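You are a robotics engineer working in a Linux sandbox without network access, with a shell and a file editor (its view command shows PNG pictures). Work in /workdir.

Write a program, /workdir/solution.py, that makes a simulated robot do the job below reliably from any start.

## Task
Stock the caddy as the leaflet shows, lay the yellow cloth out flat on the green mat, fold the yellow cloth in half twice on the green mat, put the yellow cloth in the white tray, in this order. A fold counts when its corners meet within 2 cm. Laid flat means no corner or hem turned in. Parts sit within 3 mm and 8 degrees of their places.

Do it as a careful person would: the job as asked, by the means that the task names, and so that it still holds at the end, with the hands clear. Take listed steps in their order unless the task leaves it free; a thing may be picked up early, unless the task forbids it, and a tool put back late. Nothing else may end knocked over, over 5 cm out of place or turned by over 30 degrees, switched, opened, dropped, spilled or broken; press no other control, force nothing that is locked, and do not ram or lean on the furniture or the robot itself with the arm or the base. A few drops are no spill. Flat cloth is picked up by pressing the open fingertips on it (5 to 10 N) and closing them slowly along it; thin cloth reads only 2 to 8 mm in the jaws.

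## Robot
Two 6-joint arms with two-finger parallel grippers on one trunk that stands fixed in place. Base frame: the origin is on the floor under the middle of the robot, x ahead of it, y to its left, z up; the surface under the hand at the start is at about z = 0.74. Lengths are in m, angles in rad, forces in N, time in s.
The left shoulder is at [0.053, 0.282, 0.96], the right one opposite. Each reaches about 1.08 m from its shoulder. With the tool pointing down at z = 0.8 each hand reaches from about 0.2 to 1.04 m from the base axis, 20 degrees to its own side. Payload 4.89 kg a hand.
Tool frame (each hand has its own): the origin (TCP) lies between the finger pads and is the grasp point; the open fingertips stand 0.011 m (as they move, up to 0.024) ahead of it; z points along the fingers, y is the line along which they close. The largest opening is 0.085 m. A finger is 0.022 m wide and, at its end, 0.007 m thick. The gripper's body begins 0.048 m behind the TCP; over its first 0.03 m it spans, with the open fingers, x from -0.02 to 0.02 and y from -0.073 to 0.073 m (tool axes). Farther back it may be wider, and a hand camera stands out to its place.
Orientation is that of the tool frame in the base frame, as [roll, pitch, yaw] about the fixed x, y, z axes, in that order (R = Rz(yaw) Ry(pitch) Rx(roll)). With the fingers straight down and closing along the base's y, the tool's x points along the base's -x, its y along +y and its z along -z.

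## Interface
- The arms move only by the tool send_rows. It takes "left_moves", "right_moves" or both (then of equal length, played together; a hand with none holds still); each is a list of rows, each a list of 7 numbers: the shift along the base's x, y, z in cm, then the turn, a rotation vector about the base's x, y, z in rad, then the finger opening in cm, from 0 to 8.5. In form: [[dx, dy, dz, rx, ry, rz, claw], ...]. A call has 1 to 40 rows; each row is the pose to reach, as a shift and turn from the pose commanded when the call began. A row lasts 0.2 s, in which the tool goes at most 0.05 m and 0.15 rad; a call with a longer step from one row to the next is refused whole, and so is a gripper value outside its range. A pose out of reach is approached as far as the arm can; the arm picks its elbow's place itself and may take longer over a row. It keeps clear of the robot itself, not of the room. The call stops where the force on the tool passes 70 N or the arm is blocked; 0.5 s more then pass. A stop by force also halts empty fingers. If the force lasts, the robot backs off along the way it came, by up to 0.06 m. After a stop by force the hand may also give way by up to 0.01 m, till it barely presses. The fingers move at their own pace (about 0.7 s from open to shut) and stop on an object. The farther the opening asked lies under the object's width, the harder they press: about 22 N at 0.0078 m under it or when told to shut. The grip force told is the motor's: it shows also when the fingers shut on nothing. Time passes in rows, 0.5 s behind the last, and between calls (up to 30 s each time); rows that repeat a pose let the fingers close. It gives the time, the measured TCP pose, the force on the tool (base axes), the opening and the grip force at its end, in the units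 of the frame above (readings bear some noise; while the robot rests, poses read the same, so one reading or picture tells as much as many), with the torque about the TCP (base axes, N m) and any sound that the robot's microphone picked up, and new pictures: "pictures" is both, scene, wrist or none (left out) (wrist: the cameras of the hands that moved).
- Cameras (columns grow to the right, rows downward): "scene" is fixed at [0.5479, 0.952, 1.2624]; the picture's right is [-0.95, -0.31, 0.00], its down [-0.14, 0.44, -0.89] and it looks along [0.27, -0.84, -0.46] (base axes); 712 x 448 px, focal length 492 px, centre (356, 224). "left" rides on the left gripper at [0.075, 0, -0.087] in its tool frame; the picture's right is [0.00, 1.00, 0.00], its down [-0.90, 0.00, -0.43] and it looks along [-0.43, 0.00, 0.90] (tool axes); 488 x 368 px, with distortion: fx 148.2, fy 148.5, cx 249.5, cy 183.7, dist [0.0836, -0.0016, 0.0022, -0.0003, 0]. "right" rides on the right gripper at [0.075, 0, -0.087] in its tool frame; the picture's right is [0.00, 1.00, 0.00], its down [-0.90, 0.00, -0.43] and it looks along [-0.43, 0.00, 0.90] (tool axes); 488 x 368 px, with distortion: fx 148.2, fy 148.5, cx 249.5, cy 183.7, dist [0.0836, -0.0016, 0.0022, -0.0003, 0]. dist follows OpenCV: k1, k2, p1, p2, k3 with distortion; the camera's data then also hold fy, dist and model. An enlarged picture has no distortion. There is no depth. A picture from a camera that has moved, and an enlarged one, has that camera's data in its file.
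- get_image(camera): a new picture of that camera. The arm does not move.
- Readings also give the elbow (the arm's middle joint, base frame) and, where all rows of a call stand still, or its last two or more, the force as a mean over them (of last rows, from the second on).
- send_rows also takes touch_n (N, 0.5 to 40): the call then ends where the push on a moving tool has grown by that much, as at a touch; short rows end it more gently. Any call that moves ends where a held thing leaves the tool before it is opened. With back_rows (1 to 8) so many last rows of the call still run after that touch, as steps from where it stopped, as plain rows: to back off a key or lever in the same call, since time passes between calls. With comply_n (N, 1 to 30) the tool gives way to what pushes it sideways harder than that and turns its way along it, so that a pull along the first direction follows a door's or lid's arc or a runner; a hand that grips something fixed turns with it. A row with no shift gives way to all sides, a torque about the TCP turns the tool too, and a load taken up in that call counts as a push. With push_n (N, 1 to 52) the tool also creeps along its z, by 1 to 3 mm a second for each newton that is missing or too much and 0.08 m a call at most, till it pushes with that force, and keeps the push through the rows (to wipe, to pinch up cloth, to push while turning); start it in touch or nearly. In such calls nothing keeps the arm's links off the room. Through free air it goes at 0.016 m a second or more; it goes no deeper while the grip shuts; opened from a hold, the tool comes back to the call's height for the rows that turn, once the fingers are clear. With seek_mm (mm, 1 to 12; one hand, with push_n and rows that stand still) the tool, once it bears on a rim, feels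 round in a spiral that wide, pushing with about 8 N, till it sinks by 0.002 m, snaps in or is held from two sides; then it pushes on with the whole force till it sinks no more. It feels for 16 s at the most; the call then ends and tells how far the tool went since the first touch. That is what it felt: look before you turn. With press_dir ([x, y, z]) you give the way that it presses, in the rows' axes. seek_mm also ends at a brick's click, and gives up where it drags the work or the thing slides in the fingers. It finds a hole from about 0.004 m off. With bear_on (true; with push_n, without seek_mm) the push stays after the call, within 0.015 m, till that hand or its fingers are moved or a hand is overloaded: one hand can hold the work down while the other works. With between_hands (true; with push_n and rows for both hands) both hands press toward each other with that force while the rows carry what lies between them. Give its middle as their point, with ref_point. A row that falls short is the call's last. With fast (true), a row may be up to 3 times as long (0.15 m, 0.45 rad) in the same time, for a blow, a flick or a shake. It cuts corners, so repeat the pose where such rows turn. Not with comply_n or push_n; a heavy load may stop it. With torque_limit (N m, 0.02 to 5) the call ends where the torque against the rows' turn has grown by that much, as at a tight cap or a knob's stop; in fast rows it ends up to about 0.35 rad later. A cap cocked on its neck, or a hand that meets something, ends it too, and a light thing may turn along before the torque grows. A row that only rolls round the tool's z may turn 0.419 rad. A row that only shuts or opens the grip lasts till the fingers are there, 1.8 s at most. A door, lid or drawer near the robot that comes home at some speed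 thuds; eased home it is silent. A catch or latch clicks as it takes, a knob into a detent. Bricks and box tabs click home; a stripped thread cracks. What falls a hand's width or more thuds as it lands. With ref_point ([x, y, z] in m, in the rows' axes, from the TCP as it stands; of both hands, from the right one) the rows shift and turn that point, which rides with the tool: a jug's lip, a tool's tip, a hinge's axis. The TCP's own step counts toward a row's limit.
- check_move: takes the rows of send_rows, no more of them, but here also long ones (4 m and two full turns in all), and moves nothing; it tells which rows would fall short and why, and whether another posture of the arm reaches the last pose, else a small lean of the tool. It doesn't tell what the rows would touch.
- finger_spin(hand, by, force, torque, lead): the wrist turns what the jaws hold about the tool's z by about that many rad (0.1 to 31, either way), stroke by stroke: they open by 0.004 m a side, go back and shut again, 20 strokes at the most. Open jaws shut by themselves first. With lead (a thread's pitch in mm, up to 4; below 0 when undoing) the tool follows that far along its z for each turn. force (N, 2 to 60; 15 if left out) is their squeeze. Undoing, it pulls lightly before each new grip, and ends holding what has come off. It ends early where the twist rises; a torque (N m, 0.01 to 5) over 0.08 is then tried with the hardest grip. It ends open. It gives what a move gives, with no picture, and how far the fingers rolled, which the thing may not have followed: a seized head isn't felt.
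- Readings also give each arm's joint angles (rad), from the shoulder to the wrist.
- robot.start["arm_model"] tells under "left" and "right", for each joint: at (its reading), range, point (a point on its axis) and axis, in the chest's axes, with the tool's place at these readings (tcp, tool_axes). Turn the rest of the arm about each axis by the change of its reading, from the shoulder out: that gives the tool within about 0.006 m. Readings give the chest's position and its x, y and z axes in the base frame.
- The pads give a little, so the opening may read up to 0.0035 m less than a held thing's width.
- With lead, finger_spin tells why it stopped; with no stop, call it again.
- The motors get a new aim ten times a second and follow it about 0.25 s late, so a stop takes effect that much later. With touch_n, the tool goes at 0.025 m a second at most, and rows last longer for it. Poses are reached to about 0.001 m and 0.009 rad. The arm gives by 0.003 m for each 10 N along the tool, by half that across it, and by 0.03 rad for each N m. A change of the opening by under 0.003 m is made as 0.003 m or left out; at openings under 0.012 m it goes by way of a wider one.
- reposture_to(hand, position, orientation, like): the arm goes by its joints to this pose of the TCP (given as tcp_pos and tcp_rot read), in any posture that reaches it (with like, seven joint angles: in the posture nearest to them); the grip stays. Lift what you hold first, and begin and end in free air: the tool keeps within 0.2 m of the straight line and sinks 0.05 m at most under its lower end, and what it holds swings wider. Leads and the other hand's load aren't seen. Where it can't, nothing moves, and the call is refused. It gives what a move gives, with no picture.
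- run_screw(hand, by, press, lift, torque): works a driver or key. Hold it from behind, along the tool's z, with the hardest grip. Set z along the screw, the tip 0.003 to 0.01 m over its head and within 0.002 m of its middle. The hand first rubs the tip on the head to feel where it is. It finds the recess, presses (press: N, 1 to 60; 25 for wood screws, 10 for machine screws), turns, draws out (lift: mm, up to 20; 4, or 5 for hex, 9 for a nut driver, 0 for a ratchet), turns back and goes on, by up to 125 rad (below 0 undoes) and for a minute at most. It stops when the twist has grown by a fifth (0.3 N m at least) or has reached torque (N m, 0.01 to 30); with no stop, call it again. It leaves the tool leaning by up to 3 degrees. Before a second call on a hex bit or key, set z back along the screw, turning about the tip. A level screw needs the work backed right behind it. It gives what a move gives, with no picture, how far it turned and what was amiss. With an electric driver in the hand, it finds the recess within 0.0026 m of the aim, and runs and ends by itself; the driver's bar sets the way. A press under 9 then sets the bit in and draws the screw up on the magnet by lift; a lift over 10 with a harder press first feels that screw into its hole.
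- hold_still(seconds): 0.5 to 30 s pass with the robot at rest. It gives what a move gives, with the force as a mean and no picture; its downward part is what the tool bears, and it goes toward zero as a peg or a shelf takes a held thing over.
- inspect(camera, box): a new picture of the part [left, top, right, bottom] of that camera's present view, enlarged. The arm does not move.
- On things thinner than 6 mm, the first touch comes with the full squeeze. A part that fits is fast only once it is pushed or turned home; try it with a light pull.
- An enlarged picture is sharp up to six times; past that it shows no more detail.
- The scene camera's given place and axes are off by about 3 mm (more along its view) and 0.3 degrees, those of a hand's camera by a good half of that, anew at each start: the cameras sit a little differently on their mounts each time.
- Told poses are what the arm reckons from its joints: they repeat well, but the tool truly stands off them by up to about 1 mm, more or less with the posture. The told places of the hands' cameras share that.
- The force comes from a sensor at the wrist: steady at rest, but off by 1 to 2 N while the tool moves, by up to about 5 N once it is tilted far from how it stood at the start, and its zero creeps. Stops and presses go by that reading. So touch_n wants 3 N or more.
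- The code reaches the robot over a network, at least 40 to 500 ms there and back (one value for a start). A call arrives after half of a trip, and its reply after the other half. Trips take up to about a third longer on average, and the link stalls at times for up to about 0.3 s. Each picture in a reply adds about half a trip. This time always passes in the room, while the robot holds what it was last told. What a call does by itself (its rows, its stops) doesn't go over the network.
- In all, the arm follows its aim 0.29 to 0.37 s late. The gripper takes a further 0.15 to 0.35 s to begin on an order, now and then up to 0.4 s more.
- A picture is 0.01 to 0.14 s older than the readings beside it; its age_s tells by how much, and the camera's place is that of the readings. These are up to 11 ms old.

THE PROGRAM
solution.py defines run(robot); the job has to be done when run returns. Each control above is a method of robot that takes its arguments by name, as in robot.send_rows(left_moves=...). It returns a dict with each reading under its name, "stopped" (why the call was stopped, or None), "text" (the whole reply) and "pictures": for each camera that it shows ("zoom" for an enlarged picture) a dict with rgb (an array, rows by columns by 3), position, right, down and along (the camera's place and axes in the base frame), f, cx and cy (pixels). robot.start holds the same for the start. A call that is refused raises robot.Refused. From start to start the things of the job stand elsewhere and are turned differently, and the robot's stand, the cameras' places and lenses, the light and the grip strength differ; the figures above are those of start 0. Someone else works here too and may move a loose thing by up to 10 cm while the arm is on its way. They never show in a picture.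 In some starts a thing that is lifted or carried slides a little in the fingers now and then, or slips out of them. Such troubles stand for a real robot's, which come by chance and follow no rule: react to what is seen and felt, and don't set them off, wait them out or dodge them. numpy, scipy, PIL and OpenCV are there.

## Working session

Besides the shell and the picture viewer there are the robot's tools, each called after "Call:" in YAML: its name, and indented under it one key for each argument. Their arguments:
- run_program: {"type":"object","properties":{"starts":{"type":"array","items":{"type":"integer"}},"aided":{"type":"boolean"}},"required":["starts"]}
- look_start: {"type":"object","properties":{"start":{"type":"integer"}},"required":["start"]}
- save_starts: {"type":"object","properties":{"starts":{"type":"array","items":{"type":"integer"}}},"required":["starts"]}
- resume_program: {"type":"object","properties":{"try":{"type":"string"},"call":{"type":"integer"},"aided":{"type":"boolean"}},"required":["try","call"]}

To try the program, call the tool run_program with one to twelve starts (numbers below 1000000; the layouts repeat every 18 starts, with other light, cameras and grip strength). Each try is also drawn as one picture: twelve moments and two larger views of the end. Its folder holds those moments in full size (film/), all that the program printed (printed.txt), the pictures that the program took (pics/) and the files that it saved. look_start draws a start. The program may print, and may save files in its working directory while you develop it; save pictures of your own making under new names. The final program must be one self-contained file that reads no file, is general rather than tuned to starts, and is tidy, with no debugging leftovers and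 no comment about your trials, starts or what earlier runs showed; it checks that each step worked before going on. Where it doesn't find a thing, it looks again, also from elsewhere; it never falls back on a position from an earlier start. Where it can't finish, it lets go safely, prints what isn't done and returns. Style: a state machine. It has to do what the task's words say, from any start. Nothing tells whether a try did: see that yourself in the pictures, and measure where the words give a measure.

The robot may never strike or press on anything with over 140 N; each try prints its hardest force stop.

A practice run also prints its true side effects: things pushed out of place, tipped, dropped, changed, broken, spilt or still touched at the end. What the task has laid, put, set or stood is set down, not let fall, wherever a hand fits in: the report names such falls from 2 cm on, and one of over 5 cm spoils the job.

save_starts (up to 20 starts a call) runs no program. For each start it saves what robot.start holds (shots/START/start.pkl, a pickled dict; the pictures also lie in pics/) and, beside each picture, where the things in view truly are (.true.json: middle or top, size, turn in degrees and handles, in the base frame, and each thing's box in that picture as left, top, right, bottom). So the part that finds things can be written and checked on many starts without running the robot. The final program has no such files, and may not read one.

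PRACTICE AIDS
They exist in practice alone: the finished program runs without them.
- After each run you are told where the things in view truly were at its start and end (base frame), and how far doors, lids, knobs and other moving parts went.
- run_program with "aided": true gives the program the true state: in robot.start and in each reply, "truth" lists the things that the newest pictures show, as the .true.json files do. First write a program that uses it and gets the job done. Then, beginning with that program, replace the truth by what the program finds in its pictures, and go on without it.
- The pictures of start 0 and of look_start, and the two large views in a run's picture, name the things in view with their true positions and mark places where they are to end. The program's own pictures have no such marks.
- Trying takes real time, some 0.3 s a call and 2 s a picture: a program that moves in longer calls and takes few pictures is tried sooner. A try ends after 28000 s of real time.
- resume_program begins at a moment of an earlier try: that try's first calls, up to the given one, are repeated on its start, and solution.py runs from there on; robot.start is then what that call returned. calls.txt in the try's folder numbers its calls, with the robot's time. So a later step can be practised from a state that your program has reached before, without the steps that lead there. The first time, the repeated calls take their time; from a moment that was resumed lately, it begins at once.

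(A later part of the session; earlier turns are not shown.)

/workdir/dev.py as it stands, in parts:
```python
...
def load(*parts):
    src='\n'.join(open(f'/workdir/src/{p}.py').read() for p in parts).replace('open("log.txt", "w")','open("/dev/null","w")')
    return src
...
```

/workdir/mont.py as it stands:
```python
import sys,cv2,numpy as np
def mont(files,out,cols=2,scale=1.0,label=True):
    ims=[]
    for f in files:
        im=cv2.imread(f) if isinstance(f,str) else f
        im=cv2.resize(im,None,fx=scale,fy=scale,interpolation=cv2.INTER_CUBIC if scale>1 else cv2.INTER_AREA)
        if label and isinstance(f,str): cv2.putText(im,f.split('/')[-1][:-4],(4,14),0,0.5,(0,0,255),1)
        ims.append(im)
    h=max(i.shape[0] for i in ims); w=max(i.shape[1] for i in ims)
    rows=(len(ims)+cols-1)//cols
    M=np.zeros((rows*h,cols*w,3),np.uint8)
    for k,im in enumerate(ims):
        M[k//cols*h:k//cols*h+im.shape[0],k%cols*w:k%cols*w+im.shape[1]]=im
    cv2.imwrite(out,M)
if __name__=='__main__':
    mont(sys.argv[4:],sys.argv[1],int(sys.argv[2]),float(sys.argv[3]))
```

View /workdir/tmp/m.png

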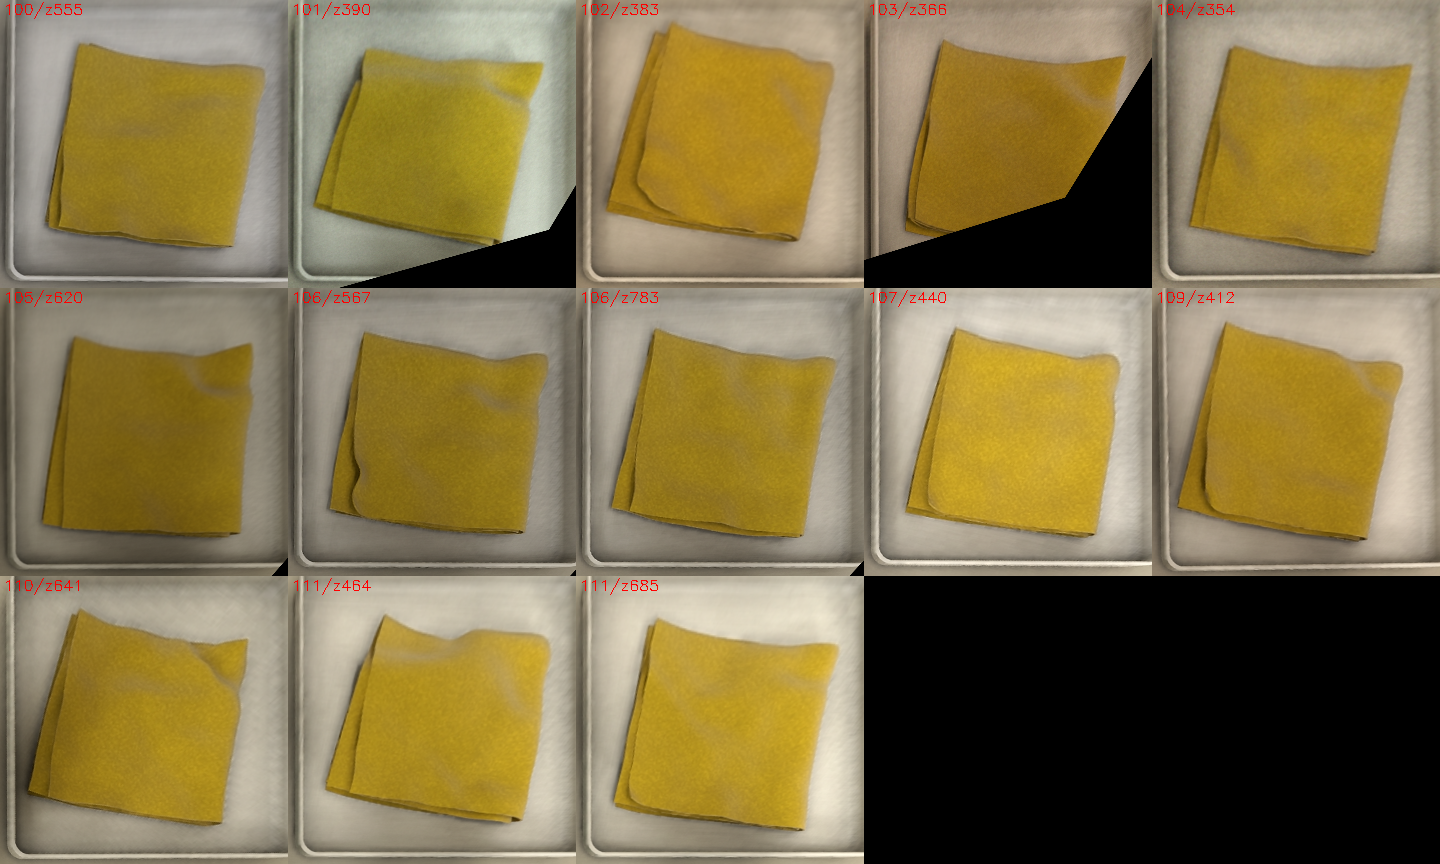

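```bash
cd /workdir; cat src/exp26.py src/exp27.py src/exp28.py src/res.py
```

```text
def run(robot):
    rig = Rig(resumed(robot)); hands = Hands(rig); rig.grip['right'] = 0
    E, y, hand = 0.5945, 0.003, 'left'
    def see(tag):
        t = vec(E - 0.01, y, 0.735)
        rig.zoom(hand, box_points(t[:2] - 0.035, t[:2] + 0.035, 0.71, 0.76), tag)
        c = true_thing(rig, 'yellow cloth')
        if c:
            P = np.array(c['own_corners']); p = P[P[:, 0].argmin()]
            print(tag, round(1000 * (E - p[0])), round(1000 * (p[2] - 0.741)), rig.width(hand), end=' | ')
    def low(*marks, lean=1.5, **o):
        rot = leaned(tool(QUARTER), (1, 0), lean); upward = rot[:, 1] * np.sign(rot[2, 1])
        hands.move(**{hand: [(vec(E - g, y, z) + upward * op / 2 - rot[:, 2] * fingertip(op), rot, op) for g, z, op in marks]}, **o)
    hands.go(left=[(vec(E - 0.06, y, 0.82), leaned(tool(QUARTER), (1, 0), 0.7), 0.065)])
    low((0.05, 0.75, 0.065), (0.045, 0.698, 0.065), (0.007, 0.698, 0.065), lean=1.1)
    low((0.007, TABLE_Z, 0.055), step=0.012, hold=1, lean=1.1); see('lifted')
    low((0.007, 0.741, 0.03), (0.007, 0.741, 0.012), (0.007, 0.741, 0.0), hold=2, lean=1.1); see('grip')
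    low((0.007, 0.741, 0.03), (0.007, 0.71, 0.055), hold=2, lean=1.1); see('let')
    for _ in range(2):
        low((0.004, 0.71, 0.055), hold=1)
        low((0.004, 0.738, 0.035), step=0.008, hold=1); see('lifted')
        low((0.016, 0.74, 0.012), step=0.004, hold=1); see('comb2')
        low((0.018, 0.741, 0.0), hold=2); see('grip')
        low((0.018, 0.741, 0.03), (0.018, 0.71, 0.055), hold=2); see('let')
    for _ in range(3):
        hands.go(right=[(hands.tip('right') + (0.012, -0.002, 0), rig.rot('right'))], hold=1); see('later')


class Smooth(ClothWork):
    def see(self, tag):
        self.sheet = sheet = Sheet(self.mat_outline(tag))
        c = np.array(true_thing(self.rig, 'yellow cloth')['own_corners'])
        tips = [sheet.corner[k] for k in Sheet.ROUND]
        own = [c[np.linalg.norm(c[:, :2] - t, axis=1).argmin()] for t in tips]
        mid = np.mean(own, 0)
        log('SEE', tag, 'true in', np.array([1000 * (0.2098 - length((o - mid)[:2])) for o in own]).round(), 'z', np.array([1000 * (o[2] - 0.743) for o in own]).round(), true_thing(self.rig, 'yellow cloth')['top_z'], sheet)
        if sheet.lengths.min() < 0.26 or sheet.rough > 0.004: raise Failure('not a sheet')
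        return sheet

    def sweep(self, tag):
        sheet = self.see(tag); n = 0
        for key, gap in zip(Sheet.ROUND, sheet.gaps):
            if gap > 0.005:
                hand = "left" if key[1] > 0 else "right"; n += 1
                if hand == 'right': self.hands.go(left=[self.hands.park('left')])
                else: self.hands.go(right=[self.hands.park('right')])
                log('WIPE', key); self.hands.unfurl(hand, sheet.corner[key], unit(sheet.corner[key] - sheet.middle))
        return n

    def check_flat(self):
        hands = self.hands
        if self.sweep('flat'): self.see('wiped')
        sheet = self.sheet
        spots = {h: (sheet.corner[-1, s] - 0.026 * unit(sheet.corner[-1, s] - sheet.middle), s * QUARTER / 2) for h, s in SIDES.items()}
        hands.go(**{h: [(at(spots[h][0] - (0.04, 0), 0.93), tool())] for h in HANDS})
        try: hands.pinch(**spots)
        except Failure as e: log('nopinch')
        hands.go(**{h: [(at(spots[h][0], MAT_Z + 0.008), self.rig.rot(h))] for h in spots})
        hands.release(*spots)
        if self.sweep('dog0') and self.sweep('dog1'): self.see('end')


def run(robot):
    global PATIENCE
    PATIENCE = 1
    rig = Rig(robot)
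    job = Smooth(rig)
    try:
        clear_items(rig)
        print(carry_out(job, robot.Refused))
    except Exception as e:
        import traceback; log(traceback.format_exc()); print(repr(e)[:200])


def run(robot):
    rig = Rig(robot); hands = Hands(rig); edge = 0.645
    hands.go(left=[hands.park('left')])
    def check(hand, poses):
        rows = [[*map(float, 100 * (p - rig.pos(hand))), *map(float, turn_between(rig.rot(hand), r)), 6.5] for p, r in poses]
        return robot.check_move(**{hand + '_moves': rows})['text'].replace('\n', ' ')
    def grip(y, lean=1.45):
        rot = leaned(tool(QUARTER), (1, 0), lean)
        def pose(gap, z, opening=0.065):
            return vec(edge - 0.005 - gap, y, z) + rot[:, 1] * np.sign(rot[2, 1]) * opening / 2 - rot[:, 2] * fingertip(opening), rot
        return [hands.pose('left', vec(edge - 0.09, max(y, -0.02), 0.87), tool(0, 0.35))[:2], hands.pose('left', vec(edge - 0.06, y, 0.82), leaned(tool(QUARTER), (1, 0), 0.7))[:2], pose(0.05, 0.75), pose(0.045, 0.693), pose(0, 0.693), pose(0, 0.77, 0)]
    for lean in (0, 0.6):
        for yaw in (-2.1, -1.0, 0, 1.0, 2.1):
            hands.go(right=[(vec(edge + 0.26, 0.0, 0.9), leaned(tool(yaw), (0, 1), lean), 0)])
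            out = []
            for y in (0.0, -0.03, -0.06, -0.09, -0.12, -0.15):
                t = check('left', grip(y)); out.append('ok' if 'short' not in t or 'No row' in t else 'X'); log(lean, yaw, y, t[:300])
            print(lean, yaw, out)
        hands.go(right=[(vec(edge + 0.26, 0.0, 0.9), tool(0), 0)])
ARM={'left': {'at': [0.29444, 0.16633, 0.0, 1.68686, 1.85371, 1.5708, 0.29426], 'range': [[-2.96706, 2.96706], [-1.65806, 1.95477], [0.0, 0.0], [0.03491, 2.86234], [-1.15192, 4.76475], [-2.96706, 2.96706], [-3.05433, 3.05433]], 'point': [[0.06, 0.42, 0.0], [0.0199, 0.2879, 0.0], [0.0199, 0.2879, 0.0], [0.1253, 0.3929, 0.4191], [0.4856, 0.2836, 0.3099], [0.4487, 0.1621, 0.3099], [0.5444, 0.133, 0.2099]], 'axis': [[0.0, 0.0, -1.0], [0.2903, 0.9569, 0.0], [0.0, 0.0, 0.0], [0.2903, 0.9569, 0.0], [-0.2903, -0.9569, 0.0], [0.9569, -0.2903, 0.0003], [-0.0003, 0.0001, 1.0]], 'slides': [False, False, False, False, False, False, False], 'tcp': [0.5445, 0.133, 0.0678], 'tool_axes': [[-1.0, 0.0002, -0.0003], [0.0002, 1.0, -0.0001], [0.0003, -0.0001, -1.0]]}, 'right': {'at': [-0.02234, 0.09582, 0.0, 1.85075, 1.94622, 1.57115, -0.02321], 'range': [[-2.96706, 2.96706], [-1.65806, 1.95477], [0.0, 0.0], [0.03491, 2.86234], [-1.15192, 4.76475], [-2.96706, 2.96706], [-3.05433, 3.05433]], 'point': [[0.06, -0.42, 0.0], [0.0631, -0.282, 0.0], [0.0631, -0.282, 0.0], [0.1008, -0.4139, 0.4231], [0.4654, -0.4221, 0.2792], [0.4682, -0.2951, 0.2792], [0.5681, -0.2974, 0.1792]], 'axis': [[0.0, 0.0, 1.0], [0.0224, 0.9998, 0.0], [0.0, 0.0, 0.0], [0.0224, 0.9998, 0.0], [-0.0224, -0.9998, 0.0], [-0.9998, 0.0224, 0.0002], [-0.0002, -0.0003, -1.0]], 'slides': [False, False, False, False, False, False, False], 'tcp': [0.5681, -0.2974, 0.0372], 'tool_axes': [[-1.0, -0.0009, 0.0002], [-0.0009,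 1.0, -0.0003], [-0.0002, -0.0003, -1.0]]}}
def resumed(robot):
    if robot.start.get('time')==0: return robot
    w={h:(0 if robot.start[h+'_grip_width']<0.01 else min(8.5,100*robot.start[h+'_grip_width'])) if h+'_grip_width' in robot.start else 8.5 for h in HANDS}
    r=robot.send_rows(left_moves=[[0,0,0,0,0,0,w['left']]],right_moves=[[0,0,0,0,0,0,w['right']]],pictures='both'); r['arm_model']=ARM
    class R:
        def __getattr__(s,k): return getattr(robot,k)
    rb=R(); rb.start=r
    return rb
def gaps(w,tag):
    c=np.array(w.truth['own_corners']); d=sorted(round(1000*length(c[i]-c[j])) for i in range(4) for j in range(i))
    log('RES',tag,d,w.truth['lies_open']); print(tag,d); return d
```

```bash
cd /workdir && ls runs | tail -40 | tr '\n' ' '; python3 - <<'EOF'
import sys,glob,pickle,cv2,numpy as np
sys.path.insert(0,'.')
from mont import mont
ims=[]
for s in (102,108,109):
    for f in sorted(glob.glob(f'runs/053_start{s}/z*.pkl')):
        if f.endswith(('_flat.pkl','_wiped.pkl')):
            im=pickle.load(open(f,'rb'))['pic']['rgb'][:,:,::-1].copy(); im=cv2.resize(im,(366,276),interpolation=cv2.INTER_AREA)
            cv2.putText(im,f[14:-4],(3,14),0,0.45,(0,0,255),1); ims.append(im)
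mont(ims,'tmp/m.png',4,1.0)
EOF
for s in 102 108 109; do echo == $s; grep -E '^(SHEET|FAIL check_flat|STATE check_flat)' runs/053_start$s/log.txt | cut -c1-130; done
```

```text
050_start41 050_start42 050_start44 050_start46 051_start32 051_start43 051_start45 051_start47 051_start49 051_start52 051_start53 051_start54 051_start56 051_start59 051_start60 051_start64 052_start61 052_start63 052_start65 052_start66 052_start67 052_start68 052_start71 052_start72 052_start73 052_start74 052_start77 052_start78 053_start100 053_start101 053_start102 053_start103 053_start104 053_start105 053_start106 053_start107 053_start108 053_start109 053_start110 053_start111 == 102
STATE check_flat 539.9
SHEET Sheet([ 0.812 -0.021] L[296. 296. 296. 292.] a[94, 91, 94, 86] g[2.2 2.3 6.4 1.1] r0.5)
SHEET Sheet([ 0.723 -0.   ] L[147. 298. 147. 296.] a[83, 87, 92, 94] g[0.2 3.6 2.4 3.8] r0.5)
SHEET Sheet([0.801 0.003] L[154. 153. 149. 150.] a[105, 93, 87, 91] g[5.1 2.4 2.3 0.4] r0.5)
STATE check_flat 1015.0
SHEET Sheet([ 0.813 -0.025] L[292. 295. 295. 296.] a[85, 91, 91, 126] g[0.7 3.7 2.  7.6] r0.9)
SHEET Sheet([ 0.796 -0.043] L[293. 291. 297. 298.] a[87, 94, 92, 133] g[ 0.8  3.8  2.6 10.4] r0.9)
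FAIL check_flat a corner is turned in
STATE check_flat 1259.1
SHEET Sheet([ 0.812 -0.021] L[293. 294. 296. 296.] a[87, 92, 93, 92] g[4.1 2.5 1.9 1.2] r0.5)
SHEET Sheet([0.722 0.   ] L[149. 300. 145. 292.] a[88, 97, 97, 94] g[3.7 6.4 6.8 2.2] r1.0)
== 108
STATE check_flat 488.1
SHEET Sheet([ 0.818 -0.024] L[285. 298. 298. 295.] a[105, 91, 91, 90] g[11.4  1.5  0.7  3.5] r2.5)
SHEET Sheet([ 0.837 -0.038] L[258. 300. 294. 281.] a[76, 93, 91, 88] g[6.7 1.5 5.8 5.7] r4.1)
SHEET Sheet([ 0.837 -0.038] L[260. 294. 292. 282.] a[76, 90, 90, 88] g[5.9 1.7 4.5 8.2] r4.8)
FAIL check_flat the cloth doesn't lie as it should
STATE check_flat 945.7
SHEET Sheet([ 0.818 -0.024] L[290. 292. 296. 297.] a[89, 108, 91, 92] g[ 3.2 13.5  3.9  0.5] r1.9)
SHEET Sheet([0.859 0.017] L[265. 273. 299. 294.] a[89, 110, 93, 93] g[ 0.9 15.2  2.4  5.9] r3.6)
SHEET Sheet([0.859 0.017] L[265. 272. 298. 293.] a[88, 111, 90, 90] g[ 1.3 16.8  1.9  5.7] r3.4)
FAIL check_flat the cloth doesn't lie as it should
STATE check_flat 1375.0
SHEET Sheet([ 0.815 -0.024] L[289. 295. 298. 296.] a[85, 116, 90, 91] g[ 1.1 21.9  6.1  1.6] r2.7)
FAIL check_flat a corner is turned in
== 109
STATE check_flat 533.4
SHEET Sheet([ 0.859 -0.017] L[296. 296. 296. 294.] a[90, 90, 96, 86] g[1.2 2.6 6.1 1.6] r0.6)
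SHEET Sheet([ 0.77  -0.004] L[147. 296. 148. 289.] a[83, 92, 94, 88] g[1.5 3.8 4.6 2.4] r0.6)
SHEET Sheet([ 0.842 -0.001] L[154. 150. 151. 149.] a[88, 94, 95, 94] g[4.3 2.5 3.4 1.5] r0.5)
STATE check_flat 1159.9
SHEET Sheet([ 0.863 -0.022] L[295. 297. 292. 296.] a[103, 95, 93, 86] g[8.8 2.6 3.2 0.5] r0.7)
SHEET Sheet([ 0.863 -0.022] L[295. 297. 293. 296.] a[106, 94, 93, 86] g[8.3 2.6 3.1 0.9] r0.7)
FAIL check_flat a corner is turned in
STATE check_flat 1401.4
SHEET Sheet([ 0.865 -0.022] L[296. 294. 292. 290.] a[135, 90, 95, 89] g[13.3  1.9  4.2  1.1] r1.2)
SHEET Sheet([ 0.865 -0.022] L[298. 294. 293. 291.] a[122, 92, 95, 91] g[13.3  1.6  3.9  0.4] r1.3)
FAIL check_flat a corner is turned in
```

View /workdir/tmp/m.png

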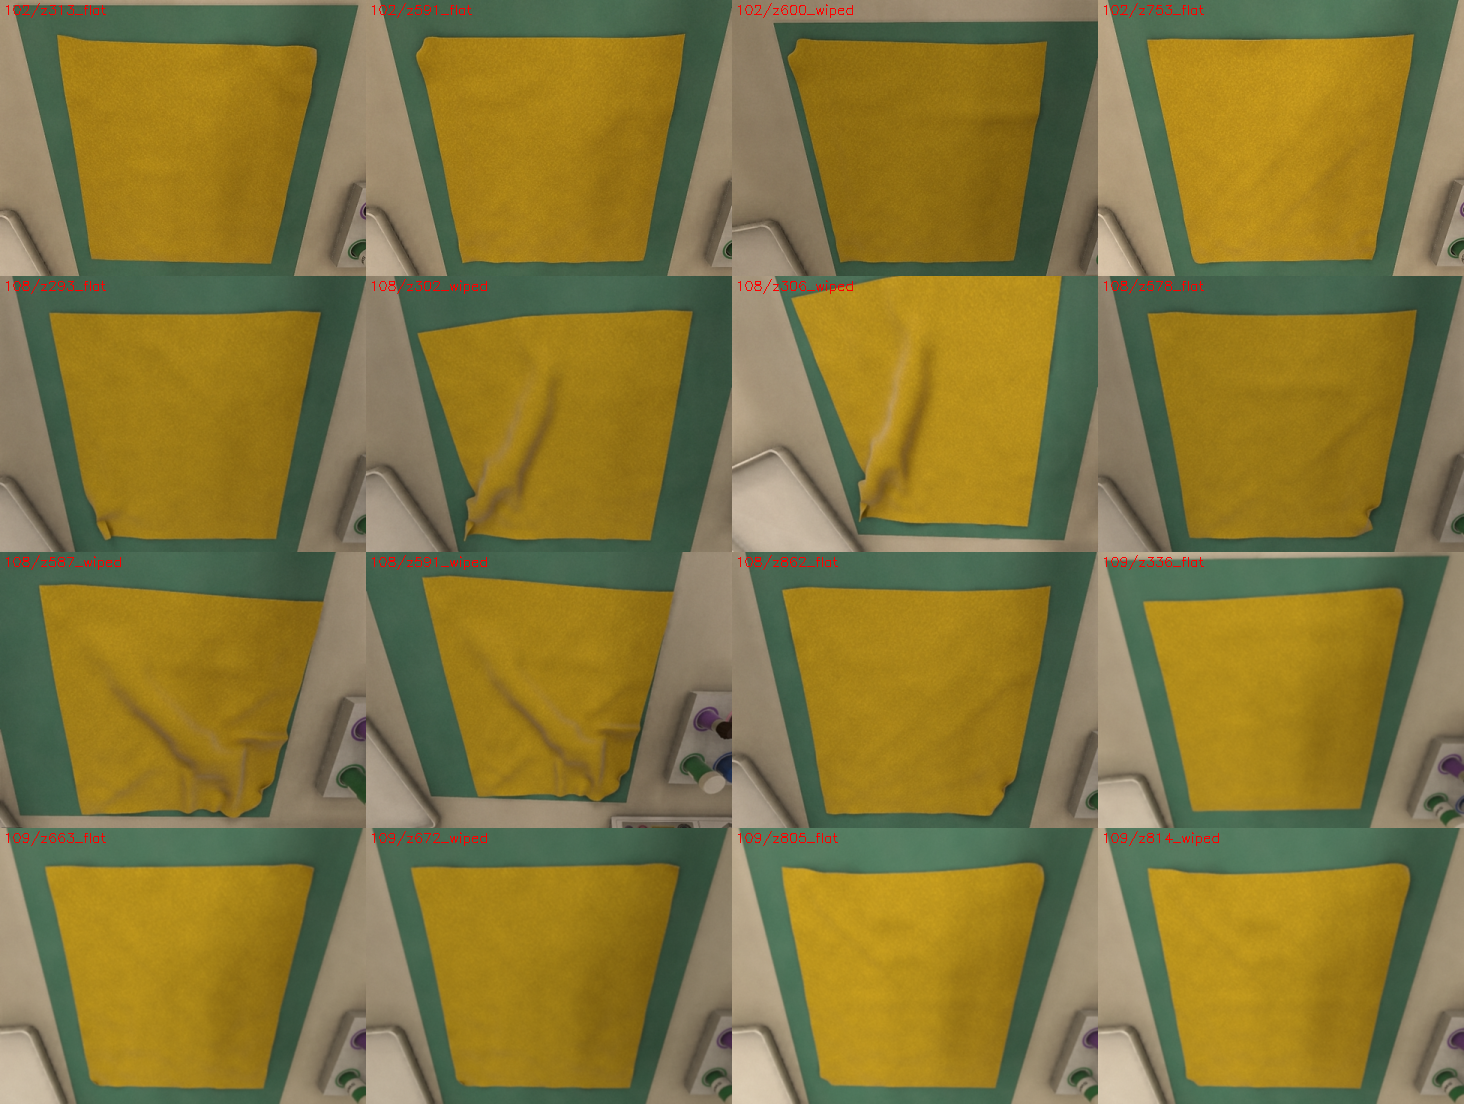

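```bash
cd /workdir; ls; ls src tmp | head -120; wc -l src/*.py
```

```text
build.py
dev.py
lg.sh
mont.py
pics
rs.py
runs
shots
sm.py
solution.py
src
start0
t1.py
t2.py
t3.py
t4.py
tmp
tr.py
zl.py
zr.py
zs.py
zz.py
src:
base.py
base0.py
cl3.py
cl4.py
cl5.py
clear.py
cloth.py
clv.py
colour.py
drive.py
exp1.py
exp10.py
exp11.py
exp12.py
exp13.py
exp14.py
exp15.py
exp16.py
exp17.py
exp18.py
exp19.py
exp2.py
exp20.py
exp21.py
exp22.py
exp23.py
exp24.py
exp25.py
exp26.py
exp27.py
exp28.py
exp29.py
exp3.py
exp4.py
exp5.py
exp6.py
exp7.py
exp8.py
exp9.py
f2.py
hands.py
items.py
keys.py
main.py
res.py
sight.py
st.py
stock.py

tmp:
e1.py
e2.py
e52.py
e53.py
e54.py
ev.py
f1.py
fa.py
far.py
first.py
g1.py
g2.py
g3.py
g4.py
g5.py
g6.py
g7.py
g8.py
g9.py
hang.py
hb.py
inner.py
inner2.py
items_old.py
lay.py
layouts.txt
lib.py
log.txt
m.png
m1.png
mock.py
nth.py
ov.py
pick.py
prof.py
r3.py
r4.py
room.py
se.py
seq.py
sheet0.png
sheet1.png
sheet2.png
solution_041.py
src_042
src_043
src_044
src_046
src_050
src_051
src_053
stock_old.py
sub.py
swing.py
t1.py
t10.py
t11.py
t2.py
t3.py
t4.py
t5.py
t6.py
t7.py
t8.py
t9.py
third.py
top.py
top2.py
tow.py
   326 src/base.py
    80 src/base0.py
   239 src/cl3.py
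   233 src/cl4.py
   259 src/cl5.py
    19 src/clear.py
   426 src/cloth.py
    48 src/clv.py
    42 src/colour.py
    16 src/drive.py
    25 src/exp1.py
    22 src/exp10.py
    28 src/exp11.py
    30 src/exp12.py
    44 src/exp13.py
    35 src/exp14.py
    37 src/exp15.py
    41 src/exp16.py
    31 src/exp17.py
    30 src/exp18.py
    21 src/exp19.py
    93 src/exp2.py
    24 src/exp20.py
    12 src/exp21.py
     9 src/exp22.py
    32 src/exp23.py
    10 src/exp24.py
    28 src/exp25.py
    26 src/exp26.py
    46 src/exp27.py
    21 src/exp28.py
    11 src/exp29.py
   213 src/exp3.py
    24 src/exp4.py
    29 src/exp5.py
    51 src/exp6.py
    16 src/exp7.py
    24 src/exp8.py
    49 src/exp9.py
    23 src/f2.py
   196 src/hands.py
   286 src/items.py
     1 src/keys.py
    33 src/main.py
    12 src/res.py
   169 src/sight.py
     1 src/st.py
   398 src/stock.py
  3869 total
```

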